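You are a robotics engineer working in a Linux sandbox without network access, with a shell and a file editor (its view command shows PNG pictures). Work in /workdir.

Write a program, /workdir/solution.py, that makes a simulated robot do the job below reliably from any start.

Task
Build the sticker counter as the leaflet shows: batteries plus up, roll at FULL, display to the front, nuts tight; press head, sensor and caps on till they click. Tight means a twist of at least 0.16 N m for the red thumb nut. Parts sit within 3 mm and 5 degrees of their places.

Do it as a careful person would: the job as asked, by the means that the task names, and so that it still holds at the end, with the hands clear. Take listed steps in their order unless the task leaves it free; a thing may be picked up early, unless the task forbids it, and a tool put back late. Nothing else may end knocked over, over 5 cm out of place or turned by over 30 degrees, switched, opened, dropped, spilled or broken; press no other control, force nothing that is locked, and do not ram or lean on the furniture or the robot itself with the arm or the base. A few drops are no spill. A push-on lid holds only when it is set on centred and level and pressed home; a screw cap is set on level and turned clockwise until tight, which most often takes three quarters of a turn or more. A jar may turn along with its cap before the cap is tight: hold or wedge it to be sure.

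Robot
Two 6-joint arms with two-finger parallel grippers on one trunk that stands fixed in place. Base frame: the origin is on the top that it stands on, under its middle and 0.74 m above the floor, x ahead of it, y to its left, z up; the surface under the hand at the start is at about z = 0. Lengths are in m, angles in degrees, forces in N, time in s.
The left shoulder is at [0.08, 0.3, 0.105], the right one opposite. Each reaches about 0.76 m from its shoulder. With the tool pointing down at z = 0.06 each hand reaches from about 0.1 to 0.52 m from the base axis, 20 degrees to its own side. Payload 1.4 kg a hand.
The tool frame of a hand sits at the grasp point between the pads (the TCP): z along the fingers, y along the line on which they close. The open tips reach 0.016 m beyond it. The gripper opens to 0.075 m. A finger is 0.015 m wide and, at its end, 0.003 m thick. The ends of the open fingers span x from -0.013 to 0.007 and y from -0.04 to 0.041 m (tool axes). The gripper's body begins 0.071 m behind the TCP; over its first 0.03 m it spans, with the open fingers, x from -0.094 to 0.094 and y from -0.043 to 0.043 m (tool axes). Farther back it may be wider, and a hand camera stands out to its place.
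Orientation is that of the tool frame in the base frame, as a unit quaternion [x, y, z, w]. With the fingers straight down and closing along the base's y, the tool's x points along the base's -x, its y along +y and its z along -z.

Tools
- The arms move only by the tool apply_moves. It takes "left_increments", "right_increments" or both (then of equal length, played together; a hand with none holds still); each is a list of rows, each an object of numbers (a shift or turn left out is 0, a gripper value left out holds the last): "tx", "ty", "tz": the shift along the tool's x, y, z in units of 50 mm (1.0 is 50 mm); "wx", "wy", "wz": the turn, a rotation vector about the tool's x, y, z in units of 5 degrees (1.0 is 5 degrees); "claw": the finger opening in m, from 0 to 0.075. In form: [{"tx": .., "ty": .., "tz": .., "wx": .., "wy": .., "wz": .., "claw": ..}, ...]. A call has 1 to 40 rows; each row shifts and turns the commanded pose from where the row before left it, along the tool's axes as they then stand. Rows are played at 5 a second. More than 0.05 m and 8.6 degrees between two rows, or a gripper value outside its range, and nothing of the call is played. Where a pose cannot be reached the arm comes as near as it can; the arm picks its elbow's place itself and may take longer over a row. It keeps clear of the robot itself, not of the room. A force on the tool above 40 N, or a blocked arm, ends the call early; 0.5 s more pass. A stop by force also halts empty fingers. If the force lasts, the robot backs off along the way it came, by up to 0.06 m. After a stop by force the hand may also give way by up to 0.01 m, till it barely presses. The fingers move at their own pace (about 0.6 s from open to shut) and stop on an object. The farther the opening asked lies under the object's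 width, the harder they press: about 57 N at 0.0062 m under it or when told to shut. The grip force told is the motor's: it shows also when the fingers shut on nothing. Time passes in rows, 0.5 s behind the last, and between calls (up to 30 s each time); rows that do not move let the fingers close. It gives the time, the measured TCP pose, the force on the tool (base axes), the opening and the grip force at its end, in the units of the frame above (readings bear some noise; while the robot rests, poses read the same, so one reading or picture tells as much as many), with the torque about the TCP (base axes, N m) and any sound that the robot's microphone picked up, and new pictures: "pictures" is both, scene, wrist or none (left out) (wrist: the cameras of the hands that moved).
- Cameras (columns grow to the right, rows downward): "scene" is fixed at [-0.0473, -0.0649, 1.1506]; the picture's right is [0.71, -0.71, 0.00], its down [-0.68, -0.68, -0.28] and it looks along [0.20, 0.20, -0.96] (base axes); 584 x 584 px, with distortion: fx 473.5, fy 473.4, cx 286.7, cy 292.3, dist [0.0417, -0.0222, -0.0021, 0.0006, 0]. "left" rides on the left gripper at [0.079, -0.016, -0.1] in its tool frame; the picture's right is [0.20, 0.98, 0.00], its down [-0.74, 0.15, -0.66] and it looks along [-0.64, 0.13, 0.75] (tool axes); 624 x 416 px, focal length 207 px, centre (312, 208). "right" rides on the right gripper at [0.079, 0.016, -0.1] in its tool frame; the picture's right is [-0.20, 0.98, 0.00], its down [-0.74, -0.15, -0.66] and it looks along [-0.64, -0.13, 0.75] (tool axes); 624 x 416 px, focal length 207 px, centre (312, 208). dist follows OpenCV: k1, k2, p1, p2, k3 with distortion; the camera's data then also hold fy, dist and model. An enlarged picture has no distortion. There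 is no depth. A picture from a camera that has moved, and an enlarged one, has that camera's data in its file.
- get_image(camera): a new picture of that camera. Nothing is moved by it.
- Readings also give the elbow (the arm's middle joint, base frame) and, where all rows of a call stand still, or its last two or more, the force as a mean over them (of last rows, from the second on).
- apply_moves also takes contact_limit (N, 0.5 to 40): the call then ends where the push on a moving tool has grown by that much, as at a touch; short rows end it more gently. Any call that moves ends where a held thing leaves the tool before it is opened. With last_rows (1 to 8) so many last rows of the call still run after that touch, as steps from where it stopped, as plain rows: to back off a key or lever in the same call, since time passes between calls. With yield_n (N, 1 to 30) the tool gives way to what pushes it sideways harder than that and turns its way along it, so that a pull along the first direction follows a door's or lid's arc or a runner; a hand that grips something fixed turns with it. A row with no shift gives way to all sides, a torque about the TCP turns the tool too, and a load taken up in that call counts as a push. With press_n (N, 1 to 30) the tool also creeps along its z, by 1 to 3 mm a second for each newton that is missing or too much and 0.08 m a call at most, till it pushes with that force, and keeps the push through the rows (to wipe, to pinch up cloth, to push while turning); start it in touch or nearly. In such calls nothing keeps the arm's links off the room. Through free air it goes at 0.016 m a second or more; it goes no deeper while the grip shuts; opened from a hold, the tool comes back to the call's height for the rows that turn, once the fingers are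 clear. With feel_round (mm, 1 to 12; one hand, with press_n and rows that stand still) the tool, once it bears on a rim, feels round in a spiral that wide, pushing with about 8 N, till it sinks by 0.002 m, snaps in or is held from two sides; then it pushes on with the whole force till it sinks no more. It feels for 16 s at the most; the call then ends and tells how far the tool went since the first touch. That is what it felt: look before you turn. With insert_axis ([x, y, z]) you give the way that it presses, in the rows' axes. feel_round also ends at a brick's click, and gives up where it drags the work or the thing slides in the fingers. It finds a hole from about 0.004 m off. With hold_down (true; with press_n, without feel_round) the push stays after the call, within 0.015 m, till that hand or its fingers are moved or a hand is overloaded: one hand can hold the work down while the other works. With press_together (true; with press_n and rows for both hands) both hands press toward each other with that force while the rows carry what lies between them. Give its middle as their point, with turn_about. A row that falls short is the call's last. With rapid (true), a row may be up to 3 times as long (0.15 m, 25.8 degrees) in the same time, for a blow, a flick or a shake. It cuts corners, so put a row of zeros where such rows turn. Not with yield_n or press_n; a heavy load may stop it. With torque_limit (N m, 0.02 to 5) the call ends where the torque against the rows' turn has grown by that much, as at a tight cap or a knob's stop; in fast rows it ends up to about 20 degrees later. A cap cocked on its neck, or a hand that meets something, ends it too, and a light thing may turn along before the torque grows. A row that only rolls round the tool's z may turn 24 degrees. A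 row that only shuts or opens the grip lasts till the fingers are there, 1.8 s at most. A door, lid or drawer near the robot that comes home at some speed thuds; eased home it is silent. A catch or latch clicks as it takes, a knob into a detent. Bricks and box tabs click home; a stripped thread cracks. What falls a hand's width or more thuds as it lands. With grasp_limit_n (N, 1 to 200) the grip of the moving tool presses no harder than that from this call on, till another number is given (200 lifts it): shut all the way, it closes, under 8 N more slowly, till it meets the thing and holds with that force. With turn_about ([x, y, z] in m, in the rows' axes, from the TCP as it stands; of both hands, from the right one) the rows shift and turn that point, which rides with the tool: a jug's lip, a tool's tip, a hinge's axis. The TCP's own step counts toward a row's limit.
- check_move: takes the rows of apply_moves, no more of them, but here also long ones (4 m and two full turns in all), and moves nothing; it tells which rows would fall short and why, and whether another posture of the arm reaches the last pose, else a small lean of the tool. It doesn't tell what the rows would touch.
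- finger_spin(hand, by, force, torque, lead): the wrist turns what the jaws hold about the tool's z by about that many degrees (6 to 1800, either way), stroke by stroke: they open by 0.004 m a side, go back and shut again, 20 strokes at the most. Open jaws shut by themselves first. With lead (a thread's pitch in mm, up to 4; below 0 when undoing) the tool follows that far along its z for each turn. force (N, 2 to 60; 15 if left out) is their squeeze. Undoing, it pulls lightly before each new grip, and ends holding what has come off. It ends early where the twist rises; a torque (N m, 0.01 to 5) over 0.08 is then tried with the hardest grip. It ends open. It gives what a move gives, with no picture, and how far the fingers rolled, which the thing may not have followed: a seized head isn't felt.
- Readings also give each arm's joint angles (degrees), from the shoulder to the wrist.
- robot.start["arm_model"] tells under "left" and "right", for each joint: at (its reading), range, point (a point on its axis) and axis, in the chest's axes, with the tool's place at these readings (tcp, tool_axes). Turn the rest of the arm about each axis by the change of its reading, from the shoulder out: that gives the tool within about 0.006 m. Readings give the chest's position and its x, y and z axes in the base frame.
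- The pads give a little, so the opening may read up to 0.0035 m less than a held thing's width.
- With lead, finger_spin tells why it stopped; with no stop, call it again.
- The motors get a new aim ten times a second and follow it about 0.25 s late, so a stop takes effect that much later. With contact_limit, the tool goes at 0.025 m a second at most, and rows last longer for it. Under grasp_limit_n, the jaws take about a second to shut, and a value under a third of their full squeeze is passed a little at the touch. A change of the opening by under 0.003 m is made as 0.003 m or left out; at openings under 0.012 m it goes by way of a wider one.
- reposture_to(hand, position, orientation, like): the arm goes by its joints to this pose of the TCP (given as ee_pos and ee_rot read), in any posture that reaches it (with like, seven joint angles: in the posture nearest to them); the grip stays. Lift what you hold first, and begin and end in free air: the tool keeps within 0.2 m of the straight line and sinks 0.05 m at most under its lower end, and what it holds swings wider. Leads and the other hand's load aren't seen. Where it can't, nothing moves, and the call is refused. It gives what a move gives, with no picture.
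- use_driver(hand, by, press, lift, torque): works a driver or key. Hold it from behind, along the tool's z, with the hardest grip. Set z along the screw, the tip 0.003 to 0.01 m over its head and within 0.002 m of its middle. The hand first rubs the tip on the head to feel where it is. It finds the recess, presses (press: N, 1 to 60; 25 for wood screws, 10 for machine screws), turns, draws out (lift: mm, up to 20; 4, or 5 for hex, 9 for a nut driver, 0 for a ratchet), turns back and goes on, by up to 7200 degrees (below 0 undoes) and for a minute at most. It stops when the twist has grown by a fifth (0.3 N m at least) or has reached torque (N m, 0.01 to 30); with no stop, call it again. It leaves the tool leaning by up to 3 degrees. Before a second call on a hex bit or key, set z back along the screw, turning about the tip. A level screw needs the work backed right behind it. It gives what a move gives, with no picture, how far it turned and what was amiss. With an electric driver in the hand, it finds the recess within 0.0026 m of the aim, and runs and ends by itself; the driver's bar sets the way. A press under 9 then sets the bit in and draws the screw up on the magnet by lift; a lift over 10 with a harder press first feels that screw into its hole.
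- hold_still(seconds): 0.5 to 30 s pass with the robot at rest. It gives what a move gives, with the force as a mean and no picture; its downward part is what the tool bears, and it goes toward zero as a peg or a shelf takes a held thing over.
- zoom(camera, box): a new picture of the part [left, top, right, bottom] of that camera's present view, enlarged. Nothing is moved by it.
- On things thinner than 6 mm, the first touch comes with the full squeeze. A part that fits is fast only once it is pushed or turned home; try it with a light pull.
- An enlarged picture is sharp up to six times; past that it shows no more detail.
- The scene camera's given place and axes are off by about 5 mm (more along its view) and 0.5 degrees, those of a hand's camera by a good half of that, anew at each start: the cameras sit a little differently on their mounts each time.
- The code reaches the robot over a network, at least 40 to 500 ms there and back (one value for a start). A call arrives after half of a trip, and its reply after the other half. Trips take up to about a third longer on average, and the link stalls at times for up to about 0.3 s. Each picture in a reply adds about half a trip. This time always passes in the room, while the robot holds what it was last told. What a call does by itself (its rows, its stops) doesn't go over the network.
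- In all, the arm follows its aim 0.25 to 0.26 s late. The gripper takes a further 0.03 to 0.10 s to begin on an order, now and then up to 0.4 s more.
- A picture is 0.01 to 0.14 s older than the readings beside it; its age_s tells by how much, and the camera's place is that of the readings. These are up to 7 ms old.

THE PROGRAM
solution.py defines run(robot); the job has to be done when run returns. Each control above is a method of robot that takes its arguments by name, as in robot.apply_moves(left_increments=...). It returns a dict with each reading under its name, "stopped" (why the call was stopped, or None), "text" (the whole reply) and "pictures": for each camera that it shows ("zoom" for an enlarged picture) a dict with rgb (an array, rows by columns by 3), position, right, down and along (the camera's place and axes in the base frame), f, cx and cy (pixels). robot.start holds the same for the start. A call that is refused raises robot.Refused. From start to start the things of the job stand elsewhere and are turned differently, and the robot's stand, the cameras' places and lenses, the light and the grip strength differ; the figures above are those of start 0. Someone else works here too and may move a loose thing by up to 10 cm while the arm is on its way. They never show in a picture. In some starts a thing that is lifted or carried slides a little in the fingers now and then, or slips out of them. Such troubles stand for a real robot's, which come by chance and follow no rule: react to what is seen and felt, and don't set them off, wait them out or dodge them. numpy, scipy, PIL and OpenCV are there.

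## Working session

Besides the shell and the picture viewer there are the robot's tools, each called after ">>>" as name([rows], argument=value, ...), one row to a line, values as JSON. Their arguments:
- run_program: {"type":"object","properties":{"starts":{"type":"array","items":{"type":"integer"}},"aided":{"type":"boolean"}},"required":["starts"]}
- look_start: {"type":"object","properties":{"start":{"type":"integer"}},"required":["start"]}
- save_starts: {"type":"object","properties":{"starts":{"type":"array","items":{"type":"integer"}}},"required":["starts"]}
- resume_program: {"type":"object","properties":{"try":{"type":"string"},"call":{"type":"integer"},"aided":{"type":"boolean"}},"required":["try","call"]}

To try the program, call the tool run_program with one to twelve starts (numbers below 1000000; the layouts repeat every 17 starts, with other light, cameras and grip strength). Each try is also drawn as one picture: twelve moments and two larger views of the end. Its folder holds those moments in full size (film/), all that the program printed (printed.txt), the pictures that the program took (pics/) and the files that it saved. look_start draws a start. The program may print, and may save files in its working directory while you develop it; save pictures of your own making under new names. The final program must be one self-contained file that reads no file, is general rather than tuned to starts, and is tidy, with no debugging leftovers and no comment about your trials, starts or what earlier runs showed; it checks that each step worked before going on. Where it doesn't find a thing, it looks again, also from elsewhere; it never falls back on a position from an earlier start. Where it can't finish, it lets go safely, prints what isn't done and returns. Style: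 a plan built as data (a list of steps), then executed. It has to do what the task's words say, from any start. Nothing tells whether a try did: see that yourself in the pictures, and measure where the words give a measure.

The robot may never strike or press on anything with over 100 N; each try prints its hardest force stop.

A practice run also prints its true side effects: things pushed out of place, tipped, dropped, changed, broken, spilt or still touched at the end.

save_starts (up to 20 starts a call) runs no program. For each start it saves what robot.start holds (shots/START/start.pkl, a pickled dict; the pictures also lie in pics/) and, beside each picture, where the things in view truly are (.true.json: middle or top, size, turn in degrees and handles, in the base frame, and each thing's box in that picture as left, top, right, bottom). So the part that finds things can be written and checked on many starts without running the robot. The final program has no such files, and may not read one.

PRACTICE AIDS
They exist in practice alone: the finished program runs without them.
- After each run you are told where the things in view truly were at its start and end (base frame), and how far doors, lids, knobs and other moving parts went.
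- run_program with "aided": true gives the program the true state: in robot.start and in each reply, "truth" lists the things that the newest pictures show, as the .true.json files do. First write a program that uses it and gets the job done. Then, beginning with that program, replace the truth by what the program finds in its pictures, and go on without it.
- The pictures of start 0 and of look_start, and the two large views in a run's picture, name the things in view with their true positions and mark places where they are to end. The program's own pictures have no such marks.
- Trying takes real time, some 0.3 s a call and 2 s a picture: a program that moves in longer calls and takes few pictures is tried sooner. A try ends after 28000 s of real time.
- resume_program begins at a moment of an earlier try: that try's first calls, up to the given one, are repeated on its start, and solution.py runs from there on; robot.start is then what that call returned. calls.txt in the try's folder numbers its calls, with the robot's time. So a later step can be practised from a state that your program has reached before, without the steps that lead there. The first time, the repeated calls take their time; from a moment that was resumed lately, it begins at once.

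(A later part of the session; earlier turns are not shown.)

```bash
cd /workdir; cat src/f_detect.py src/g_arm.py
```

```text
# ---------------------------------------------------------------- finding things by colour

# Ranges of log red/green, log blue/green and log green, each less that of the table.
COLOURS = {
    "table": ((-0.025, 0.03), (-0.04, 0.02), (-0.5, 0.3)),
    "orange": ((0.4, 0.8), (-1.1, -0.3), (-1.0, -0.1)),
    "brown": ((0.13, 0.27), (-0.38, -0.14), (-1.2, -0.1)),
    "red": ((0.5, 1.2), (-0.15, 0.1), (-1.5, -0.5)),
    "gold": ((0.05, 0.4), (-1.3, -0.35), (-1.1, 0.5)),
    "yellow": ((0.05, 0.22), (-2.2, -0.45), (-1.1, 0.3)),
    "green": ((-0.9, -0.2), (-0.45, -0.12), (-1.3, -0.3)),
    "blue": ((-0.7, -0.25), (0.3, 0.8), (-1.3, -0.2)),
    "clear": ((-0.13, -0.06), (0.07, 0.14), (-0.45, 0.05)),
    "cream": ((-0.03, 0.02), (-0.16, -0.075), (-0.15, 0.4)),
    "print": ((-0.9, -0.12), (-0.3, 0.2), (-0.9, -0.1)),
    "white": ((-0.15, -0.015), (0.045, 0.2), (0.12, 0.7)),
    "shade": ((-0.06, 0.02), (-0.05, 0.09), (-0.6, 0.3)),
    "grey": ((-0.08, -0.02), (0.085, 0.16), (-0.45, 0.25)),
    "side": ((-0.07, 0.02), (-0.03, 0.15), (-0.85, 0.0)),
    "display": ((-0.14, -0.03), (-0.35, -0.08), (-1.0, 0.0)),
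    "black": ((-0.1, 0.06), (-0.05, 0.2), (-2.5, -0.8)),
    "hole": ((-3, 3), (-3, 3), (-4, -0.85)),
    "bore": ((-0.15, 0.1), (-0.1, 0.15), (-4, -0.1)),
}
SHARES = {"print": 0.3, "hole": 0.7, "bore": 0.6, "white": 0.85, "gold": 0.85}
KEY_COLOURS = {"battery": ("green", 17), "sensor": ("yellow", 27), "head": ("grey", 62), "bush": ("gold", 8),
               "platter": ("orange", 2), "roll": ("cream", 34), "core": ("brown", 25), "flange": ("blue", 10),
               "nut": ("red", 8), "roller": ("white", 36), "cap": ("black", 7)}
CELL = 2.5 * MM
MAP_X, MAP_Y = np.arange(-0.06, 0.8, CELL), np.arange(-0.9, 0.9, CELL)


def table_colour(view, things, white=None):
    """The log colour of the table in a view; white is what it mostly is for this camera."""
    uv = grid(np.arange(8.0, view.size[0], 12), np.arange(8.0, view.size[1], 12))
    X, log = view.on_level(uv, 0), np.log(view.sample(uv[None])[0] + 4)
    ok = (norm(X - view.T[:3, 3]) < 0.45) & view.shows(X, things)
    if white is None:
        return np.median(log[ok], 0)
    ok &= (np.ptp(log - white, axis=1) < 0.06) & (abs(log - white)[:, 1] < 0.6)
    return white + (np.percentile((log - white)[ok, 1], 55) if ok.sum() > 30 else 0)


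def in_range(log, stuff, softness=1.0):
    tones = np.dstack([log[..., 0] - log[..., 1], log[..., 2] - log[..., 1], log[..., 1]])
    low, high = np.array(COLOURS[stuff], np.float32).T
    nearest = tones.clip(low, high)
    excess = (tones - nearest) / (softness * (0.2 * abs(nearest) + np.float32([0.012, 0.012, 0.05])).clip(None, 0.15))
    return np.exp(-(excess**2).sum(2))


def likeness(view, stuff):
    """A picture of how much (0 to 1) each pixel looks like the stuff, in the light that the table shows near it."""
    if "log" not in view.memo:
        log = np.log(cv2.GaussianBlur(view.rgb, (0, 0), 0.6) + 4) - view.white.astype(np.float32)
        coarse, light = cv2.resize(log, None, fx=0.125, fy=0.125, interpolation=cv2.INTER_AREA), 0
        for softness in (1.5, 1.0):
            table = in_range(coarse - light, "table", softness)[..., None]
            sums = cv2.GaussianBlur(np.dstack([coarse * table, table]), (0, 0), 0.018 * view.f)
            light = sums[..., :3] / (sums[..., 3:] + 0.05)
        view.memo["log"] = log - cv2.resize(light, tuple(view.size))
    if stuff not in view.memo:
        view.memo[stuff] = np.uint8(255 * in_range(view.memo["log"], stuff))
    return view.memo[stuff] * np.float32(1 / 255)


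def slopes(view):
    """The gradients of the three log colours."""
    if "slopes" not in view.memo:
        blur = max(1, view.f / 400)
        log = cv2.GaussianBlur(np.log(view.rgb + 20), (0, 0), blur) * blur / 8
        view.memo["slopes"] = np.stack([cv2.Sobel(log, -1, 1, 0), cv2.Sobel(log, -1, 0, 1)], -1).reshape(*log.shape[:2], 6)
    return view.memo["slopes"]


def hand_free(view):
    """A picture that is 1 where no screen is in the way."""
    if "free" not in view.memo:
        uv = grid(np.arange(0.0, view.size[0], 4), np.arange(0.0, view.size[1], 4)) + 1.5
        free = view.shows(put(view.T, np.c_[(uv - view.middle) / view.f, np.ones(len(uv))] * 0.3))
        free = cv2.erode(free.reshape(-1, (view.size[1] + 3) // 4).T.astype(np.float32), np.ones((3, 3)))
        view.memo["free"] = cv2.resize(free, tuple(view.size), interpolation=cv2.INTER_NEAREST)
    return view.memo["free"]


def ground(view):
    """A picture that is 1 on the table: smooth, of its colour, and of one piece with that near the robot."""
    if "ground" not in view.memo:
        edge = (slopes(view) ** 2).sum(2) > 3 * 0.018**2
        n, labels = cv2.connectedComponents(cv2.erode(np.uint8((likeness(view, "table") > 0.4) & ~edge), None), connectivity=4)
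        X = square(0.25, 0.006) + view.T[:3, 3] * [1, 1, 0]
        uv = view.project(X[(reach_to(X) < 0.39) & view.shows(X)]).astype(int)
        keep = (np.bincount(labels[uv[:, 1], uv[:, 0]], minlength=n) > 20) & (np.arange(n) > 0)
        view.memo["ground"] = cv2.dilate(np.uint8(keep[labels]), np.ones((7, 7)))
    return view.memo["ground"] * likeness(view, "table")


def level_maps(view, image, z):
    """A picture laid on the level z of the map, and the weight of its view there."""
    C = inv(view.T)[:3] @ [[0, CELL, MAP_X[0]], [CELL, 0, MAP_Y[0]], [0, 0, z], [0, 0, 1]]
    H = np.array([[view.f, 0, view.middle[0]], [0, view.f, view.middle[1]], [0, 0, 1]]) @ C
    like, free = (cv2.warpPerspective(image, H, (len(MAP_Y), len(MAP_X)), flags=cv2.WARP_INVERSE_MAP | cv2.INTER_LINEAR)
                  for image in (image, hand_free(view)))
    ahead = C[2, 0] * np.arange(len(MAP_Y)) + C[2, 1] * np.arange(len(MAP_X))[:, None] + C[2, 2] > 0.02
    steep = 1 + ((MAP_X[:, None] - view.T[0, 3]) ** 2 + (MAP_Y - view.T[1, 3]) ** 2) / 0.25**2
    return like, (free * ahead / steep**2).astype(np.float32)


def consensus(views, stuff, z):
    maps = [level_maps(view, likeness(view, stuff), z) for view in views]
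    return sum(like * weight for like, weight in maps) / (sum(weight for _, weight in maps) + 0.01)


def disc(radius):
    n = 2 * int(radius / CELL) + 1
    return cv2.getStructuringElement(cv2.MORPH_ELLIPSE, (n, n))


def cell_of(X):
    index = np.round((np.asarray(X)[..., :2] - [MAP_X[0], MAP_Y[0]]) / CELL).astype(int)
    return index[..., 0].clip(0, len(MAP_X) - 1), index[..., 1].clip(0, len(MAP_Y) - 1)


def fixtures(bare):
    """A map of what is broad and long: walls, the leaflet, racks and the like."""
    _, labels, boxes, _ = cv2.connectedComponentsWithStats(cv2.morphologyEx(np.uint8(~bare), cv2.MORPH_OPEN, disc(0.016)))
    return (labels > 0) & (boxes[:, 2:4].max(1) * CELL > 0.15)[labels]


def match(kind, T, shifts, view, others=()):
    """How well (0 to 1) a view shows the colours of a part at T moved by each shift; and how much of it shows."""
    model, eye = KINDS[kind].model, put(inv(T), view.T[:3, 3])
    probes, total = [], 0
    for piece in model:
        X = piece.skin(eye, max(1.8, KINDS[kind].radius / 6) * MM)
        X = put(T, X[~hidden(model, eye, X)])
        probes.append((piece.stuff, X[view.shows(X, others)]))
        total += len(X)
    shown = sum(len(X) for _, X in probes) / total
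    line = outline(model, T, view, 4, others)
    rim = view.on_level(line.uv + line.normal * max(2.5, 3 * MM * view.f / norm(eye)), T[2, 3])
    rim = rim[~hidden(model, eye, put(inv(T), rim)) & view.shows(rim, others)]
    scores = [np.ones(len(shifts)) * (shown > 0)]
    for stuff, X in probes + [("rim", rim)]:
        if len(X) > 2:
            like = view.sample(view.project(X + shifts[:, None]), likeness(view, KEY_COLOURS[kind][0] if stuff == "rim" else stuff)).mean(1)
            scores.append(np.minimum((1 - like if stuff == "rim" else like) / SHARES.get(stuff, 0.95), 1))
    if len(line.X) > 2:
        slope = view.sample(view.project(put(T, line.X) + shifts[:, None]), slopes(view)).reshape(len(shifts), -1, 3, 2)
        scores.append(0.25 + 0.75 * np.tanh(norm((slope * line.normal[:, None]).sum(-1)) / 0.06).mean(1))
    return np.prod(scores, 0) ** 0.5, shown


Seen = namedtuple("Seen", "score weight fit view")


def square(span, step):
    ticks = np.linspace(-span, span, 2 * int(span / step) + 1)
    return grid(ticks, ticks, [0.0])


def observe(kind, T, view, span, others=()):
    """Looks in one view for a part that stands within span of T."""
    shifts = square(span, max(1.2 * MM, span / 12))
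    colour, shown = match(kind, T, shifts, view, others)
    T = shifted(T, shifts[(colour - 0.02 * norm(shifts) / span).argmax()])
    prior = spread([0.4, 0.4, 6 if kind in BOXES else 0.01], [3, 3, 1.5])
    fit = fit_edges(KINDS[kind].model, T, [view], prior, (3, 2, 1) if view.f > 300 else (1, 1), others, spacing=3)
    pixels = view.f * MM / norm(T[:3, 3] - view.T[:3, 3])
    return Seen(colour.max() * min(1, fit.support / 0.65), shown * min(pixels, 3) ** 2, fit, view)


def best_yaw(kind, T, views, span, others=()):
    """The pose near T at which the colours of a box fit the views best."""
    shifts, best = square(span, 2.5 * MM), (-1, T)
    for yaw in np.arange(0, 180, 10) * DEG:
        turned = T @ upright(0, 0, 0, yaw)
        score = sum(np.multiply(*match(kind, turned, shifts, view, others)) for view in views)
        best = max(best, (score.max(), shifted(turned, shifts[score.argmax()])), key=lambda b: b[0])
    return best[1]


def appraise(kind, T, views, others=(), span=0.008):
    """The score (0 to 1) of a part near T over the best views, its pose and the single results."""
    middle = put(T, [[0, 0, 0.6 * KINDS[kind].height * MM]])
    views = sorted((v for v in views if v.shows(middle, others)[0]), key=lambda v: norm(middle[0] - v.T[:3, 3]) / v.f)[:5]
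    if kind in BOXES and views:
        T = best_yaw(kind, T, views[:3], 2 * span, others)
    seen = [observe(kind, T, view, max(span, 0.3 * KINDS[kind].radius * MM), others) for view in views]
    weights = np.array([s.weight * s.score for s in seen]) + 1e-9
    if seen:
        T = seen[weights.argmax()].fit.T
        T = upright(*(weights**2 @ [s.fit.T[:2, 3] for s in seen] / (weights**2).sum()), 0, heading(T))
    return weights.sum() / (sum(s.weight for s in seen) + 0.03), T, seen


def peaks(kind, views, chance, count):
    """The places on the map where the views agree most on the key colour of this kind."""
    stuff, z = KEY_COLOURS[kind]
    radius = KINDS[kind].radius * MM
    votes = consensus(views, stuff, z * MM)
    votes = cv2.GaussianBlur(votes, (0, 0), 0.6 * min(radius, 0.03) / CELL) - cv2.GaussianBlur(votes, (0, 0), 2 * radius / CELL)
    votes *= chance
    for _ in range(count):
        i, j = np.unravel_index(votes.argmax(), votes.shape)
        if votes[i, j] < 0.01:
            return
        yield upright(MAP_X[i], MAP_Y[j])
        cv2.circle(votes, (int(j), int(i)), int((1.5 * radius + 0.008) / CELL), 0, -1)


# ---------------------------------------------------------------- the arms

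ROW_NAMES = ("wx", "wy", "wz", "tx", "ty", "tz")
ROW_UNITS = np.repeat([5 * DEG, 50 * MM], 3)
STIFFNESS = 2300.0  # N/m, of the arm against a push from below


class Setback(Exception):
    """A step did not go as meant."""


def line(start, end, step):
    """Poses from start to end that lie at most step (and 7 degrees) apart."""
    turn, shift = untwist(inv(start) @ end)[:3], end[:3, 3] - start[:3, 3]
    n = int(max(norm(shift) / step, norm(turn) / (7 * DEG))) + 1
    return [shifted(start @ pose(rot(turn * k / n)), shift * k / n) for k in range(1, n + 1)]


class Arm:
    """An arm with its gripper and camera.  It reads and aims in its own measure; all else is true."""

    def __init__(self, robot, side):
        self.robot, self.side, self.load = robot, side, None
        self.take(robot.start)
        self.aim = self.read
        self.lens, self.white = View(robot.start["pictures"][side]), None
        self.kinematics = Kinematics(side, inv(self.read) @ self.lens.T)

    def take(self, reply):
        side = self.side
        self.read = pose(Rotation.from_quat(reply[f"{side}_ee_rot"]).as_matrix(), reply[f"{side}_ee_pos"])
        self.width, self.force = reply[f"{side}_width"], np.array(reply[f"{side}_ft_force"])
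        self.text, self.stopped = reply.get("text", ""), reply.get("stopped")

    @property
    def T(self):
        return self.kinematics.true(self.read)

    def aim_for(self, T):
        return forward(self.side, self.kinematics.joints_for(T))

    def play(self, aims, claw=None, rest=0, **options):
        """Moves through the aims and then rests for some rows; tells whether it got through."""
        steps = [untwist(inv(a) @ b) for a, b in zip([self.aim, *aims], aims)] + [np.zeros(6)] * rest
        if not np.isfinite(steps).all():
            raise Setback("a pose is out of reach")
        rows = [dict(zip(ROW_NAMES, (step / ROW_UNITS).tolist())) for step in steps]
        if claw is not None:
            rows[0]["claw"] = float(np.clip(claw, 0, 0.075))
        for k in range(0, len(rows), 40):
            self.take(self.robot.apply_moves(**{f"{self.side}_increments": rows[k:k + 40]}, **options))
            if self.stopped:
                break
        self.aim = [self.aim, *aims][-1]
        if self.stopped or "press_n" in options:
            self.aim = shifted(self.read, -UP * self.force[2] / STIFFNESS)
            note('   ', self.side, options, self.stopped, 'F', self.force, [l for l in self.text.split('\n')[1:] if not l.startswith(('left', 'right', 'chest', 'stopped'))])
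        return not self.stopped

    def follow(self, joints, step, **options):
        """Moves freely through a close run of joint angles."""
        aims, poses = [self.aim], [forward(self.side, q) for q in joints]
        for T, after in itertools.zip_longest(poses, poses[1:]):
            if after is None or len(line(aims[-1], after, step)) > 1:
                aims += line(aims[-1], T, step)
        done = self.play(aims[1:], **options)
        self.recentre()
        return done

    def recentre(self):
        """In free air the hand rests near its aim; that keeps track of the aim."""
        lag = untwist(inv(self.aim) @ self.read)
        self.aim = self.aim @ twist(lag * (1 if norm(lag[3:]) > 4 * MM else 0.3))

    def move(self, goal, step=0.012, **options):
        """Moves along a straight line."""
        done = self.play([self.aim_for(T) for T in line(self.kinematics.true(self.aim), goal, step)], **options)
        if done:
            self.recentre()
        return done

    def shift(self, by, step=0.012, **options):
        """Moves on from the present aim."""
        start = self.kinematics.true(self.aim)
        return self.play([self.aim_for(T) for T in line(start, shifted(start, by), step)], **options)

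    def settle(self, place, within, tries=6):
        """Nudges the hand against the joints' friction till it stands over place."""
        for _ in range(tries):
            miss = (place - self.T[:3, 3]) * [1, 1, 0.4]
            if norm(miss) < within:
                break
            self.shift(0.8 * miss)
        note('   settled', _, (place - self.T[:3, 3]) / MM, 'bias', (self.aim - self.read)[:3, 3] / MM)

    def press(self, force, rows=8, **options):
        """Pushes straight down."""
        down = self.aim_for(shifted(self.T, -0.01 * UP))[:3, 3] - self.read[:3, 3]
        self.play([], rest=rows, press_n=force, insert_axis=(unit(down) @ self.aim[:3, :3]).tolist(), **options)

    def ease(self):
        """Takes the push off what the hand stands on."""
        for _ in range(3):
            if self.force[2] > 3:
                self.shift(UP * (self.force[2] - 1) / STIFFNESS)

    def grip(self, width, **options):
        self.play([], claw=width, rest=3, **options)

    def picture(self, around=None):
        """A view of the hand's camera: the whole one, or one enlarged around some points."""
        if around is None:
            reply = self.robot.get_image(camera=self.side)
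        else:
            uv, whole = self.lens.pixels(put(inv(self.T @ self.kinematics.mount), around)), self.lens.size
            size = whole * np.clip((np.ptp(uv, axis=0) / whole).max(), 1 / 6, 0.95)
            corner = np.clip((uv.min(0) + uv.max(0) - size) / 2, 0, whole - size)
            reply = self.robot.zoom(camera=self.side, box=np.r_[corner, corner + size].astype(int).tolist())
        view = View(next(iter(reply["pictures"].values())))
        view.arm, view.T = self, self.kinematics.camera(view)
        view.screens = [(hand_screen(self.width), inv(self.kinematics.mount))]
        return view
```

```bash
cd /workdir; cat src/h_world.py src/i_plan.py
```

```text
# ---------------------------------------------------------------- what is known of the table

LEVELS = np.arange(0, 0.42, 0.01)
FAR = 0.04  # distances beyond this are all the same


class Thing:
    """The base or a part.  While held it has a grip (its pose in the tool), once fitted a seat (on the base)."""

    def __init__(self, kind, T, score=1.0):
        self.kind, self.T, self.score, self.grip, self.seat = kind, T, score, None, None
        self.model = BASE if kind == "base" else KINDS[kind].model
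        self.radius, self.height = (0.16, 0.1) if kind == "base" else (KINDS[kind].radius * MM, KINDS[kind].height * MM)

    def box(self, margin):
        """The corners of a box around it."""
        r = self.radius + margin
        return put(self.T, grid([-r, r], [-r, r], [0, self.height]))

    def points(self):
        """Points all over it, in its own frame."""
        ticks = np.linspace(-self.radius, self.radius, 3 + 2 * int(self.radius / 0.008))
        X = grid(ticks, ticks, np.linspace(0, self.height, 4))
        return X[distance_to(self.model, X) < 2 * MM]


def distance_to(model, X):
    return np.min([piece.distance(X) for piece in model if piece.planes is not None], 0)


class World:
    def __init__(self):
        self.base, self.parts = None, []
        self.bare = np.zeros((len(MAP_X), len(MAP_Y)), bool)
        self.seen = np.zeros(self.bare.shape, np.float32)
        self.roof = np.full(self.bare.shape, LEVELS[-1], np.float32)
        self.room = None

    def things(self, but=()):
        return [t for t in [self.base, *self.parts] if t is not None and t.grip is None and t not in but]

    def screens(self, but=()):
        return [(t.model, t.T) for t in self.things(but)]

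    def loose(self, kind=None):
        return [t for t in self.parts if t.seat is None and t.grip is None and kind in (None, t.kind)]

    def move_base(self, T):
        self.base.T = T
        for part in self.parts:
            if part.seat is not None:
                part.T = T @ part.seat

    def footprints(self, margin):
        """A map of the ground that the known things take up."""
        X, taken = grid(MAP_X, MAP_Y, [0.002]), np.zeros(self.bare.size, bool)
        for thing in self.things():
            near = norm(X - thing.T[:3, 3]) < thing.radius + thing.height + margin
            taken[near] |= distance_to(thing.model, put(inv(thing.T), X[near])) < margin
        return taken.reshape(self.bare.shape)

    def learn(self, views):
        """Notes where the views show bare table; the air that they see it through is empty."""
        for view in views:
            like, weight = level_maps(view, ground(view), 0)
            through = (cv2.blur(like, (3, 3)) > 0.6) & (weight > 0.03)
            self.bare, self.seen = self.bare | through, np.maximum(self.seen, weight)
            through = cv2.erode(np.uint8(through), disc(CELL))
            foot = (view.T[1::-1, 3] - [MAP_Y[0], MAP_X[0]]) / CELL
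            for z in LEVELS[LEVELS < 0.6 * view.T[2, 3]]:
                k = 1 - z / view.T[2, 3]
                free = cv2.warpAffine(through, np.c_[k * np.eye(2), (1 - k) * foot], self.bare.shape[::-1]) > 0
                self.roof[free] = np.minimum(self.roof[free], z)

    def chart(self):
        """Works out how far each point is from what is not of the kit.  Broad things may rise steeply away from the robot."""
        own = (MAP_X[:, None] < 0.14) & (abs(MAP_Y) < 0.42)
        self.bare |= self.footprints(0.012)
        broad = fixtures(self.bare | own)
        odd = cv2.morphologyEx(np.uint8(~(self.bare | own | self.footprints(0.03))), cv2.MORPH_OPEN, disc(0.005))
        depth = np.zeros(broad.shape)
        for i in range(1, len(MAP_X)):
            depth[i] = broad[i] * (depth[i - 1] + CELL)
        self.top = np.minimum(self.roof, np.where(broad, 0.025 + 1.9 * depth, 0.065 * odd))
        sideways = [cv2.distanceTransform(np.uint8(self.top[::2, ::2] <= z), cv2.DIST_L2, 5).clip(0, 99) * 2 * CELL - CELL
                    for z in LEVELS]
        self.room = np.array([np.min([np.hypot(sideways[j].clip(0, FAR), max(LEVELS[k] - LEVELS[j] - 0.005, 0))
                                      for j in range(max(k - 4, 0), k + 1)], 0) for k in range(len(LEVELS))], np.float32)

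    def clearance(self, X, but=(), more=()):
        """How far the points X are from the room, the robot's stand, the things and more (model, pose) pairs."""
        shape, X = X.shape[:-1], X.reshape(-1, 3)
        if self.room is None:
            gap = np.minimum(X[:, 2] - 0.1, FAR)
        else:
            index = [X[:, 2] / LEVELS[1], (X[:, 0] - MAP_X[0]) / (2 * CELL), (X[:, 1] - MAP_Y[0]) / (2 * CELL)]
            gap = map_coordinates(self.room, index, order=1, mode="nearest").astype(float)
        for model, T in [(STAND, np.eye(4)), *self.screens(but), *more]:
            solid = [piece for piece in model if piece.planes is not None]
            reach = max(norm(piece.centre) + np.linalg.norm(piece.half) + getattr(piece, "r", 0) for piece in solid)
            near = np.flatnonzero((abs(X[:, 0] - T[0, 3]) < reach + FAR) & (abs(X[:, 1] - T[1, 3]) < reach + FAR))
            near = near[X[near, 2] < T[2, 3] + reach + FAR]
            gap[near] = np.minimum(gap[near], distance_to(solid, put(inv(T), X[near])))
        return gap.reshape(shape)

# ---------------------------------------------------------------- planning routes and grasps

PINCH = np.array([0, 0, 10 * MM])  # where in the tool a part's axis passes
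PLAY = 18 * MM                     # how much wider than a part the fingers come to it
RELEASE = 10 * MM                  # and how much wider they leave it
LEANS = np.array([0, 5, 10, 15, 20, 27, 35, 45]) * DEG
YAWS = np.arange(-180, 180, 15) * DEG


def hand_clearance(world, poses, X, but=(), more=()):
    """How near the tool's points X come to anything, at each of the poses."""
    return world.clearance(X @ poses[..., :3, :3].swapaxes(-1, -2) + poses[..., None, :3, 3], but, more).min(-1)


def route(world, arm, goal, width, more):
    """Joint angles that lead the hand and its load to the goal, clear of all things."""
    start, end = arm.kinematics.joints_for(arm.T), arm.kinematics.joints_for(goal)
    if joint_margin(end) < 0:
        raise Setback("a place is out of reach")
    X = np.r_[hand_points(max(width, arm.width)), put(arm.load.grip, arm.load.points()) if arm.load else np.zeros((0, 3))]
    raised = lambda q, by: q - [0, by * DEG, 0, 0, 0, 0]
    folded = np.r_[(start[0] + end[0]) / 2, np.array([-15, 105, 65, 0, 0]) * DEG]
    detours = [[]] + [[raised(start, a), *middle, raised(end, b)] for middle in ([], [folded])
                      for a, b in ((6, 6), (12, 12), (0, 12), (12, 0), (20, 20), (8, 24), (24, 8), (30, 30))]
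    best = (np.inf, 0, None)
    for vias in detours:
        stops = [start, *vias, end]
        joints = np.concatenate([[start]] + [np.linspace(a, b, 2 + int(abs(b - a).max() / (2 * DEG)))[1:] for a, b in zip(stops, stops[1:])])
        poses = np.array([arm.kinematics.pose_at(q) for q in joints])
        gap = hand_clearance(world, poses, X, more=more)
        gone = np.r_[0, np.cumsum(norm(np.diff(poses[:, :3, 3], axis=0)))]
        need = np.minimum(0.025, np.minimum(gap[0] + 0.2 * gone, gap[-1] + 0.2 * (gone[-1] - gone)) - 0.002)
        best = min(best, ((need - gap).max(), gap.min() - min(gap[0], gap[-1], 0.005), joints), key=lambda b: b[0])
        if best[0] <= 0:
            break
    note('   route', len(vias), 'short %.1f ends %.1f %.1f least %.1f' % (best[0] / MM, gap[0] / MM, gap[-1] / MM, gap.min() / MM))
    if best[1] < -0.002:
        raise Setback("there is no clear way")
    return best[2]


def tool_at(kind, T, yaw, lean):
    """The pose of the tool that holds a part standing at T."""
    R = tool_rot(yaw, lean)
    height = (GRASPS[kind].tip + 6 * np.cos(lean) + 6.3 * abs(np.sin(lean))) * MM
    return pose(R, T[:3, 3] + height * UP - R @ PINCH)


def stance_costs(world, arm, poses, rise, width, but, more):
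    """The cost of working at each tool pose and on the way up from it; infinite where that can't be done."""
    heights = np.linspace(0, rise, 2 + int(rise / 0.035))
    strokes = poses[:, None] + (pose(None, UP) - np.eye(4)) * heights[:, None, None]
    q = arm.kinematics.joints_for(strokes)
    margin, gap = joint_margin(q).min(1), np.zeros(len(poses))
    able = margin > 2 * DEG
    if able.any():
        gap[able] = hand_clearance(world, strokes[able], hand_points(width), but, more).min(1)
    cost = (3 * ((0.014 - gap).clip(0) / 0.01) ** 2 + ((10 * DEG - margin).clip(0) / (7 * DEG)) ** 2
            + (q[:, 0, 4] / (35 * DEG)) ** 2 + (q[:, 0, 5] / (160 * DEG)) ** 2)
    return np.where(able & (gap > 1.5 * MM), cost, np.inf)


class Stances:
    """The best heading of the hand and its cost, by arm, by face of the part and by lean, for a part at T."""

    def __init__(self, world, arms, part, T, rise, play):
        self.T = T
        shape = (len(arms), 4 if part.kind in BOXES else 1, len(LEANS))
        self.cost, self.yaw = np.zeros(shape), np.zeros(shape)
        for a, face in np.ndindex(shape[:2]):
            yaws = np.array([heading(T) + face * np.pi / 2]) if part.kind in BOXES else YAWS
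            poses = np.array([tool_at(part.kind, T, yaw, lean) for lean in LEANS for yaw in yaws])
            width = min(width_of(part.kind, face) + play, 0.075)
            cost = stance_costs(world, arms[a], poses, rise, width, [part], []).reshape(len(LEANS), -1)
            self.cost[a, face], self.yaw[a, face] = cost.min(1), yaws[cost.argmin(1)]


def width_of(kind, face):
    widths = GRASPS[kind].widths
    return widths[face % len(widths)] * MM


def lift_of(kind):
    """How far the hand goes straight down to a part on the table, and up again."""
    return max(KINDS[kind].height - GRASPS[kind].tip + 15, 35) * MM


Carry = namedtuple("Carry", "cost arm width lean yaw_from yaw_to to")


def best_carry(arms, part, source, target, easy_lean):
    cost = source.cost + target.cost + (LEANS / easy_lean) ** 2
    at = np.unravel_index(cost.argmin(), cost.shape)
    return Carry(cost[at], arms[at[0]], width_of(part.kind, at[1]), LEANS[at[2]], source.yaw[at], target.yaw[at], target.T)


def free_spots(world, arms, part, goal, count):
    """Roomy places on the table that the arm nearest to the part and the one nearest to its goal reach well."""
    X = grid(np.arange(0.1, 0.52, 0.01), np.arange(-0.6, 0.6, 0.01), [0.008])
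    around = X[:, None] + np.r_[circle(12) * (part.radius + 0.005), circle(6) * part.radius / 2]
    room = world.clearance(around, [part]).min(1)
    merit = np.where((room > 0.012) & world.bare[cell_of(around)].all(1), room, -np.inf)
    for end, easy in ((part.T, 0.42), (goal, 0.36)):
        out = norm((X - min((shoulder(arm.side) for arm in arms), key=lambda s: norm(s - end[:3, 3])))[:, :2])
        merit -= 0.25 * ((out - easy).clip(0) + (0.22 - out).clip(0)) + 0.01 * norm(X - end[:3, 3])
    for _ in range(count):
        spot = X[merit.argmax()]
        if np.isfinite(merit.max()):
            yield spot[:2]
        merit[norm(X - spot) < 0.05] = -np.inf


def plan_carry(world, arms, part, goal, rise):
    """The next carry of a part: to its goal, or else to a place from which it can be taken there."""
    def on_table(T):
        return Stances(world, arms, part, T, lift_of(part.kind), PLAY)

    source, target = on_table(part.T), Stances(world, arms, part, goal, rise, RELEASE)
    best = best_carry(arms, part, source, target, 12 * DEG)
    note('   direct', best.arm.side, '%.1f' % best.cost, np.array(best[3:6]) / DEG)
    if best.cost > 6:
        for spot in free_spots(world, arms, part, goal, 6):
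            for yaw in np.arange(0, 360, 30) * DEG if part.kind in BOXES else [0]:
                halt = on_table(upright(*spot, 0, yaw))
                first = best_carry(arms, part, source, halt, 35 * DEG)
                cost = 3 + first.cost + best_carry(arms, part, halt, target, 12 * DEG).cost
                best = min(best, first._replace(cost=cost), key=lambda c: c.cost)
        note('   chosen', best.arm.side, '%.1f' % best.cost, np.array(best[3:6]) / DEG, best.to[:3, 3] / MM)
    if np.isinf(best.cost):
        raise Setback(f"no hand can bring the {part.kind} to its place")
    return best


def viewpoint(world, arms, place, along=None):
    """An arm and a tool pose that give a good look at a place, if asked along a given direction or against it."""
    best = (np.inf, None, None)
    choices = grid(YAWS, np.array([0, 15, 30]) * DEG, [-0.03, 0.03, 0.09, 0.16], [0.11, 0.15])
    poses = np.array([pose(tool_rot(yaw, lean), place * [1, 1, 0] + rot(UP * yaw) @ [-back, 0, z]) for yaw, lean, back, z in choices])
    for arm in arms:
        eyes = poses @ arm.kinematics.mount
        sight = place - eyes[:, :3, 3]
        cost = norm(sight) / 0.04 + (sight[:, :2] ** 2).sum(1) / sight[:, 2] ** 2
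        if along is not None:
            cost += 12 * (1 - abs(unit(sight) @ along))
        in_tool = np.einsum("hij,hi->hj", poses[:, :3, :3], place - poses[:, :3, 3])
        in_eye = put(inv(arm.kinematics.mount), in_tool)
        shown = arm.lens.inside(arm.lens.pixels(in_eye), 45) & (in_eye[:, 1] < 0.02 * in_eye[:, 2])
        shown &= joint_margin(arm.kinematics.joints_for(poses)) > 4 * DEG
        for k in sorted(np.flatnonzero(shown), key=lambda k: cost[k])[:40]:
            ray = place + np.linspace(0.04, 0.12, 9)[:, None] * -unit(sight[k])
            total = cost[k] + 4 * (world.clearance(ray).min() < 0.003)
            if total < best[0] and hand_clearance(world, poses[k], hand_points(0)) > 0.025:
                best = (total, arm, poses[k])
    return best[1:]
```

```bash
cd /workdir; cat src/j_eyes.py src/k_job.py rec.py
```

```text
# ---------------------------------------------------------------- looking round

# Where the left hand looks from (x, y, z in m, heading and lean in degrees); the right one mirrors it.
LOOKS = [(0.26, 0.30, 0.16, 75, 0), (0.245, 0.31, 0.15, 110, 0), (0.30, 0.30, 0.155, 20, 0), (0.40, 0.29, 0.16, 15, 15),
         (0.38, 0.17, 0.155, -15, 15), (0.27, 0.24, 0.16, -35, 0), (0.26, 0.07, 0.16, -55, 8), (0.22, 0.20, 0.16, -95, 0)]
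PARK = (0.22, 0.31, 0.17, 0, 10)
FIND_ORDER = ("platter", "flange", "roll", "head", "sensor", "nut", "battery", "core", "bush", "cap", "roller")
LIKELY, SURE = 0.33, 0.62  # scores of a part seen from afar


def look_pose(arm, x, y, z, yaw, lean):
    k = SIDE[arm.side]
    return pose(tool_rot(k * yaw * DEG, lean * DEG), (x, k * y, z))


def display_evidence(head, view):
    """Above 0 if the view shows the head's display on its -y face, below 0 if on the other."""
    eye = put(inv(head.T), view.T[:3, 3])
    side = np.sign(eye[1])
    tones = []
    for low, high in ((42, 54), (8, 28)):
        X = put(head.T, grid(np.linspace(-17, 17, 12), [15.5 * side], np.linspace(low, high, 5)) * MM)
        X = X[view.shows(X)]
        if len(X) < 25:
            return 0.0
        colour = np.log(view.sample(view.project(X)[None])[0] + 4)
        tones.append(np.median(colour[:, 1] - colour[:, 2]))
    sight = eye - [0, 0.0155 * side, 0.048]
    pixels = 0.02 * view.f / norm(sight) * abs(unit(sight)[1])
    note('   display', view.arm.side, side, '%.2f px %.0f' % (tones[0] - tones[1], pixels))
    return -side * np.clip((tones[0] - tones[1] - 0.1) / 0.08, -1, 1) * np.clip((pixels - 4) / 10, 0, 2)


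class Eyes:
    """Moves the hands about and keeps the world up to date with what their cameras see."""

    def __init__(self, robot):
        self.arms = [Arm(robot, side) for side in SIDE]
        self.world = World()
        self.mistaken = []

    def travel(self, arm, goal, width=None):
        """Takes a hand to a pose; the other one first gets out of the way."""
        other = next(a for a in self.arms if a is not arm)
        for mover, idle, to, claw in ((other, arm, look_pose(other, *PARK), 0.0), (arm, other, goal, width)):
            if mover is arm or norm(mover.T[:3, 3] - to[:3, 3]) > 0.03:
                joints = route(self.world, mover, to, claw or 0.0, [(IDLE_HAND, idle.T)])
                if not mover.follow(joints, 0.025 if mover.load else 0.04, claw=claw):
                    raise Setback(f"the {mover.side} arm was stopped on its way")

    def picture(self, arm, around=None):
        view = arm.picture(around)
        view.white = table_colour(view, self.world.screens(), arm.white)
        return view

    def sweep(self):
        """Whole views from all the lookouts."""
        views = []
        for arm in self.arms:
            for look in LOOKS:
                self.travel(arm, look_pose(arm, *look), 0.0)
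                views.append(self.picture(arm))
        return views

    def find_mounts(self):
        """Measures where each camera sits on its hand."""
        for arm in self.arms:
            best = (0, arm.kinematics.mount)
            for look in (LOOKS[2], LOOKS[5], LOOKS[0], LOOKS[7]):
                self.travel(arm, look_pose(arm, *look), 0.075)
                view = arm.picture(put(arm.T, grid([0.0], [-0.056, 0.056], [-0.03, 0.025])))
                view.screens = []
                best = max(best, (fit_mount(arm.kinematics, view, arm.width), arm.kinematics.mount), key=lambda b: b[0])
                note('   mount', arm.side, '%.2f' % best[0], (arm.kinematics.mount - arm.kinematics.told_mount)[:3, 3] / MM)
                if best[0] > 0.8:
                    break
            arm.kinematics.mount = best[1]

    def calibrate(self, views):
        """Finds the base, and with it as the landmark how the arms' readings err."""
        guess = guess_base(views)
        near = [view for view in views if len(outline(BASE, guess, view).X) > 60]
        ways = [(T, [search_base(view, T) for view in near]) for T in (guess, guess @ upright(0, 0, 0, np.pi))]
        T, fits = max(ways, key=lambda way: sum(fit.support * fit.count for fit in way[1]))
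        base = Thing("base", T)
        for _ in range(3):
            sightings = [sighting(view.arm.kinematics, view, base, fit, spread(0.1, 0.2))
                         for view, fit in zip(near, fits) if fit.support > 0.5 and fit.count > 50]
            if len({s.kinematics for s in sightings}) < 2:
                raise Setback("the base was not seen with both hands")
            misses = adjust(sightings, 8)
            for view in views:
                view.T = view.arm.kinematics.camera(view)
            near, fits = views, [fit_edges(BASE, base.T, [view], spread(2, 10), (8, 4, 2, 1)) for view in views]
        note('   base', base.T[:2, 3] / MM, heading(base.T) / DEG, ''.join(s.kinematics.side[0] for s in sightings), misses.round())
        self.world.base = base
        for arm in self.arms:
            own = [view for view in views if view.arm is arm]
            arm.white = np.median([table_colour(view, self.world.screens()) for view in own], 0)
            for view in own:
                view.white = table_colour(view, self.world.screens(), arm.white)

    def survey(self):
        self.find_mounts()
        views = self.sweep()
        self.calibrate(views)
        self.world.learn(views)
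        self.take_stock(views)

    def missing(self):
        return [kind for kind in FIND_ORDER for _ in range(KINDS[kind].count - sum(p.kind == kind for p in self.world.parts))]

    def detect(self, views):
        """Adds the missing parts that the views seem to show."""
        world, X = self.world, grid(MAP_X, MAP_Y).reshape(len(MAP_X), len(MAP_Y), 2)
        broad = cv2.erode(np.uint8(fixtures(world.bare)), disc(0.005)) > 0
        for kind in dict.fromkeys(self.missing()):
            chance = ((reach_to(X) < 0.66) & (X[..., 0] > 0) & ~world.footprints(0.004)) * np.where(broad, 0.3, 1.0)
            for place in (place for other, place in self.mistaken if other == kind):
                chance[norm(X - place) < 0.02] = 0
            guesses = peaks(kind, views, chance, 3 * self.missing().count(kind) + 2)
            for score, T, _ in sorted((appraise(kind, T, views, world.screens()) for T in guesses), key=lambda found: -found[0]):
                if score > LIKELY and kind in self.missing() and chance[cell_of(T[:3, 3])] and not world.footprints(0.004)[cell_of(T[:3, 3])]:
                    world.parts.append(Thing(kind, T, score))
                    note('   found', kind, T[:2, 3] / MM, '%.2f' % score)
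        world.chart()

    def look_at(self, place, radius, along=None):
        """A whole and an enlarged view of a place from near by; none if no hand gets there."""
        arm, T = viewpoint(self.world, self.arms, place, along)
        note('   look at', place / MM, arm and arm.side)
        if arm is None:
            return []
        self.travel(arm, T, 0.0)
        views = [self.picture(arm), self.picture(arm, place + radius * grid(*[[-0.8, 0.8]] * 3))]
        self.world.learn(views[:1])
        return views

    def inspect(self, part):
        """Takes a close look at a doubtful part, and forgets it if it isn't there."""
        views = self.look_at(put(part.T, UP * part.height / 2), part.radius + 0.035)
        score, T, _ = appraise(part.kind, part.T, views[1:], self.world.screens([part]), 0.015)
        note('   inspect', part.kind, part.T[:2, 3] / MM, '%.2f -> %.2f' % (part.score, score), (T - part.T)[:2, 3] / MM)
        if score > 0.5:
            part.T, part.score = T, 1.0
        else:
            self.forget(part)
        return views

    def forget(self, part):
        self.world.parts.remove(part)
        self.mistaken.append((part.kind, part.T[:2, 3]))

    def take_stock(self, views, hint=None):
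        """Looks round till all parts are found: first near the hint, then wherever the table isn't known to be bare."""
        world, X = self.world, grid(MAP_X, MAP_Y).reshape(len(MAP_X), len(MAP_Y), 2)
        fresh = (reach_to(X) < 0.62) & (reach_to(X) > 0.1) & (X[..., 0] > 0.02)
        for _ in range(16):
            self.detect(views)
            doubtful = [part for part in world.loose() if part.score < SURE]
            if not doubtful and not self.missing():
                break
            for part in doubtful:
                views += self.inspect(part)
            if not doubtful:
                odd = ~world.bare & (cv2.dilate(np.uint8(world.bare), disc(0.025)) > 0)
                interest = fresh * (0.02 + odd) * (1.02 - world.seen) ** 2
                interest = cv2.GaussianBlur(interest * np.where(fixtures(world.bare), 0.1, 1), (0, 0), 0.015 / CELL) * fresh
                place = X[np.unravel_index(interest.argmax(), interest.shape)]
                fresh &= norm(X - place) > 0.08
                views += self.look_at(np.r_[place, 0.02], 0.08)
        for head in world.loose("head"):
            self.find_display(head, views)

    def find_display(self, head, views):
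        """Turns the head's frame so that its display is on the -y face."""
        evidence = sum(display_evidence(head, view) for view in views)
        if abs(evidence) < 1:
            evidence += sum(display_evidence(head, view) for view in self.look_at(put(head.T, UP * 0.04), 0.05, head.T[:3, 1]))
        if evidence < 0:
            head.T = head.T @ upright(0, 0, 0, np.pi)
        note('   head', head.T[:2, 3] / MM, heading(head.T) / DEG, 'evidence %.1f' % evidence)

# ---------------------------------------------------------------- the job

# at: the place on the base; entry and seat: the height of the part's foot where it starts to go on and where it
# is home (all mm); finish: what is left to do there.
Step = namedtuple("Step", "name kind at entry seat finish")
PLAN = (
    [Step(f"battery {k + 1}", "battery", at, 45.6, 22, "set") for k, at in enumerate(CELLS)]
    + [Step("sensor", "sensor", SOCKET, 29.5, 20, "click"), Step("head", "head", HOLDER, 72, 20, "click")]
    + [Step(f"bush {k + 1}", "bush", at, 100, 20, "set") for k, at in enumerate(SPINDLES)]
    + [Step(f"platter {k + 1}", "platter", at, 100, 32, "set") for k, at in enumerate(SPINDLES)]
    + [Step("full roll", "roll", SPINDLES[0], 100, 35, "set"), Step("empty core", "core", SPINDLES[1], 100, 35, "set")]
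    + [Step(f"flange {k + 1}", "flange", at, 100, 69, "set") for k, at in enumerate(SPINDLES)]
    + [Step(f"nut {k + 1}", "nut", at, 100, 84, "tighten") for k, at in enumerate(SPINDLES)]
    + [Step(f"roller {k + 1}", "roller", at, 78, 34, "set") for k, at in enumerate(PINS)]
    + [Step(f"cap {k + 1}", "cap", at, 78, 70, "click") for k, at in enumerate(PINS)]
)
HOVER = 8 * MM


def seat_of(step):
    return upright(*np.multiply([*step.at, step.seat], MM))


class Job(Eyes):
    def choose(self, step):
        """The loose part for a step, so that it and its like travel least."""
        parts = self.world.loose(step.kind)
        goals = [(self.world.base.T @ seat_of(s))[:3, 3] for s in PLAN[PLAN.index(step):] if s.kind == step.kind]
        if not parts:
            raise Setback(f"no {step.kind} was found")
        return min(itertools.permutations(parts), key=lambda row: sum(norm(p.T[:3, 3] - g) ** 2 for p, g in zip(row, goals)))[0]

    def pick(self, part, carry):
        arm, lift = carry.arm, lift_of(part.kind) * UP
        turn = carry.yaw_from - heading(part.T)
        self.travel(arm, shifted(tool_at(part.kind, part.T, carry.yaw_from, carry.lean), lift), min(carry.width + PLAY, 0.075))
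        view = self.picture(arm, part.box(0.012))
        seen = observe(part.kind, part.T, view, 0.01, self.world.screens([part]))
        note('   hover', '%.2f sup %.2f' % (seen.score, seen.fit.support), (seen.fit.T - part.T)[:3, 3] / MM, untwist(inv(part.T) @ seen.fit.T)[:3] / DEG)
        dev.show(view, [(part.model, seen.fit.T)])
        if seen.score < 0.3:
            raise Setback(f"the {part.kind} is not where it was")
        T = upright(*seen.fit.T[:3, 3], heading(seen.fit.T))
        grasp = tool_at(part.kind, T, heading(T) + turn, carry.lean)
        arm.move(shifted(grasp, lift))
        if not arm.move(shifted(grasp, 2 * MM * UP), contact_limit=6):
            raise Setback(f"the fingers met something on their way to the {part.kind}")
        arm.settle(grasp[:3, 3], 0.8 * MM)
        before = arm.T
        arm.grip(0.0, grasp_limit_n=GRASPS[part.kind].force)
        note('   gripped', arm.width / MM, 'moved', (arm.T - before)[:3, 3] / MM, 'F', arm.force)
        if abs(arm.width - carry.width + 0.001) > 0.004:
            raise Setback(f"the fingers missed the {part.kind}")
        part.grip, arm.load = inv(arm.T) @ T, part
        part.grip[1, 3] -= put(inv(arm.T), put(T, UP * GRASPS[part.kind].tip * MM))[1]
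        arm.shift(lift)
        arm.recentre()

    def measure_load(self, arm, view):
        """Finds how the part sits in the fingers."""
        part = arm.load
        T = arm.T @ part.grip
        A = adjoint(pose(None, -PINCH) @ part.grip)
        prior = A.T @ spread([0.4, 1.5, 0.6], [1.5, 0.5, 1.0]) @ A + spread([99, 99, 99 if part.kind in BOXES else 0.01], 99)
        fit = fit_edges(part.model, T, [view], prior, (4, 2, 1), spacing=4)
        grip = inv(view.T @ inv(arm.kinematics.mount)) @ fit.T
        note('   in hand', 'sup %.2f n %d' % (fit.support, fit.count), untwist(pose(None, -PINCH) @ grip @ inv(part.grip) @ pose(None, PINCH)) / np.repeat([DEG, MM], 3))
        part.grip = grip
        return fit

    def put_down(self, carry):
        arm, part = carry.arm, carry.arm.load
        lift = lift_of(part.kind) * UP
        self.travel(arm, shifted(tool_at(part.kind, carry.to, carry.yaw_to, carry.lean), lift))
        view = arm.picture(put(arm.T @ part.grip @ inv(part.T), part.box(0.006)))
        self.measure_load(arm, view)
        dev.show(view, [(part.model, arm.T @ part.grip)])
        T = arm.T @ part.grip
        down = upright(*T[:2, 3], 0, heading(T)) @ inv(part.grip)
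        arm.move(shifted(down, 8 * MM * UP))
        arm.shift(-16 * MM * UP, 0.002, contact_limit=4)
        note('   down at', (arm.T @ part.grip)[:3, 3] / MM)
        self.let_go(arm, lift)
        part.T = upright(*part.T[:2, 3], 0, heading(part.T))

    def let_go(self, arm, lift):
        part = arm.load
        arm.ease()
        part.T, part.grip, arm.load = arm.T @ part.grip, None, None
        arm.grip(arm.width + RELEASE)
        arm.shift(lift)
        arm.recentre()

    def insert(self, step, carry):
        world, arm, part = self.world, carry.arm, carry.arm.load
        rise = (step.entry - step.seat) * MM
        self.travel(arm, shifted(tool_at(part.kind, carry.to, carry.yaw_to, carry.lean), (rise + HOVER) * UP))
        held = arm.T @ part.grip
        views = [arm.picture(), arm.picture(np.r_[put(held @ inv(part.T), part.box(0.004)), [held[:3, 3] - 0.035 * UP]])]
        self.measure_load(arm, views[1])
        held = arm.T @ part.grip
        fit = fit_edges(BASE, world.base.T, views, spread(0.5, 3), (6, 3, 2, 1), world.screens([world.base]) + [(part.model, held)])
        note('   base', 'sup %.2f n %d' % (fit.support, fit.count), untwist(inv(world.base.T) @ fit.T) / np.repeat([DEG, MM], 3))
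        for view in views: dev.show(view, [(part.model, held), (BASE, fit.T)])
        if fit.support < 0.5:
            raise Setback("the base is not where it was")
        seat = fit.T @ seat_of(step)
        if part.kind not in BOXES:
            seat = seat @ upright(0, 0, 0, heading(inv(seat) @ held))
        home = seat @ inv(part.grip)
        height = lambda: put(inv(fit.T), (arm.T @ part.grip)[:3, 3])[2] / MM
        off = lambda: (inv(seat) @ arm.T @ part.grip)[:2, 3] / MM
        start = shifted(home, (rise + 3 * MM) * seat[:3, 2])
        arm.move(start)
        arm.settle(start[:3, 3], 0.5 * MM)
        arm.shift(-(rise + 12 * MM) * seat[:3, 2], 0.003, contact_limit=6)
        note('   stopped at %.1f' % height(), off())
        for _ in range(3):
            if height() < step.seat + 2.5:
                break
            arm.press(10, 3, feel_round=4)
            note('   felt to %.1f' % height(), off())
        if step.finish == "click":
            arm.press(28, 10)
            note('   pressed to %.1f' % height(), off())
        self.let_go(arm, (rise + HOVER) * UP)
        part.seat = seat_of(step)
        world.move_base(upright(*fit.T[:2, 3], 0, heading(fit.T)))
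        view = arm.picture(part.box(0.02))
        dev.show(view, [(part.model, part.T)])

    def fit(self, step):
        for _ in range(4):
            part, goal = self.choose(step), self.world.base.T @ seat_of(step)
            carry = plan_carry(self.world, self.arms, part, goal, (step.entry - step.seat) * MM + HOVER)
            self.pick(part, carry)
            if carry.to is goal:
                return self.insert(step, carry)
            self.put_down(carry)


def run(robot):
    job = dev.resume(robot) or Job(robot)
    if job.world.base is None:
        job.survey()
    for step in PLAN[job.__dict__.get('done', 0):dev.LAST]:
        dev.save(job, PLAN.index(step))
        note(step.name.upper())
        job.fit(step)
    dev.save(job, dev.LAST)

# ---- development recorder ----
import pickle as _pk, traceback as _tb, time as _time, resource as _res, os as _os
np.set_printoptions(precision=1, suppress=True, linewidth=200)
_LOG = []
_NOTES = []
def _strip(r):
    r = dict(r)
    if 'pictures' in r:
        r['pictures'] = {c: {k: v for k, v in p.items() if k != 'rgb'} for c, p in r['pictures'].items()}
    return r
def note(*a):
    _NOTES.append('[%d] ' % (len(_LOG) + dev.offset) + ' '.join(('%.3g' % x) if isinstance(x, float) else str(x) for x in a))
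class _Rec:
    def __init__(s, robot):
        s._r = robot; s.start = robot.start; s.Refused = robot.Refused
    def __getattr__(s, name):
        def call(**kw):
            try:
                r = getattr(s._r, name)(**kw)
            except s._r.Refused as e:
                _LOG.append((name, kw, 'REFUSED ' + str(e))); note('REFUSED', name, e); raise
            _LOG.append((name, kw, _strip(r)))
            return r
        return call
class _P(_pk.Pickler):
    def persistent_id(s, o):
        if isinstance(o, _Rec): return 'robot'
        if isinstance(o, type) and globals().get(o.__name__) is o and o.__module__ == __name__: return o.__name__
class dev:
    offset = 0; shown = 0; LAST = 20; STATE = None
    def show(view, things):
        im = np.ascontiguousarray(view.rgb.astype(np.uint8)[..., ::-1])
        for i, (m, T) in enumerate(things):
            for u in outline(m, T, view, 6, things[:i] + things[i + 1:]).uv: cv2.circle(im, tuple(np.round(u * 16).astype(int)), 12, [(255, 0, 255), (0, 255, 0), (255, 255, 0)][i % 3], -1, cv2.LINE_AA, 4)
        dev.shown += 1; cv2.imwrite('s%04d_%03d.jpg' % (len(_LOG) + dev.offset, dev.shown), im[::-1, ::-1])
    def save(job, k):
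        job.done = k; job.calls = len(_LOG) + dev.offset; room, job.world.room = job.world.room, None
        import gzip
        with gzip.open('state%02d.pkl' % k, 'wb', 1) as f: _P(f).dump(job)
        job.world.room = room; note('state', k, 'cpu %.0f mem %d' % (_time.process_time(), _res.getrusage(0).ru_maxrss / 1000))
    def load(path, robot):
        import gzip
        class U(_pk.Unpickler):
            def persistent_load(s, name): return robot if name == 'robot' else globals()[name]
        job = U(gzip.open(path, 'rb')).load(); job.world.chart(); return job
    def resume(robot):
        if dev.STATE:
            job = dev.load(dev.STATE, robot); dev.offset = job.calls; return job
_run = run
def run(robot):
    try:
        _run(_Rec(robot))
    except Exception:
        note(_tb.format_exc()); print('CRASH', _tb.format_exc()[-200:])
    finally:
        _pk.dump((_strip(robot.start), _LOG), open('rec.pkl', 'wb'))
        open('notes.txt', 'w').write('\n'.join(_NOTES) + '\n')
```

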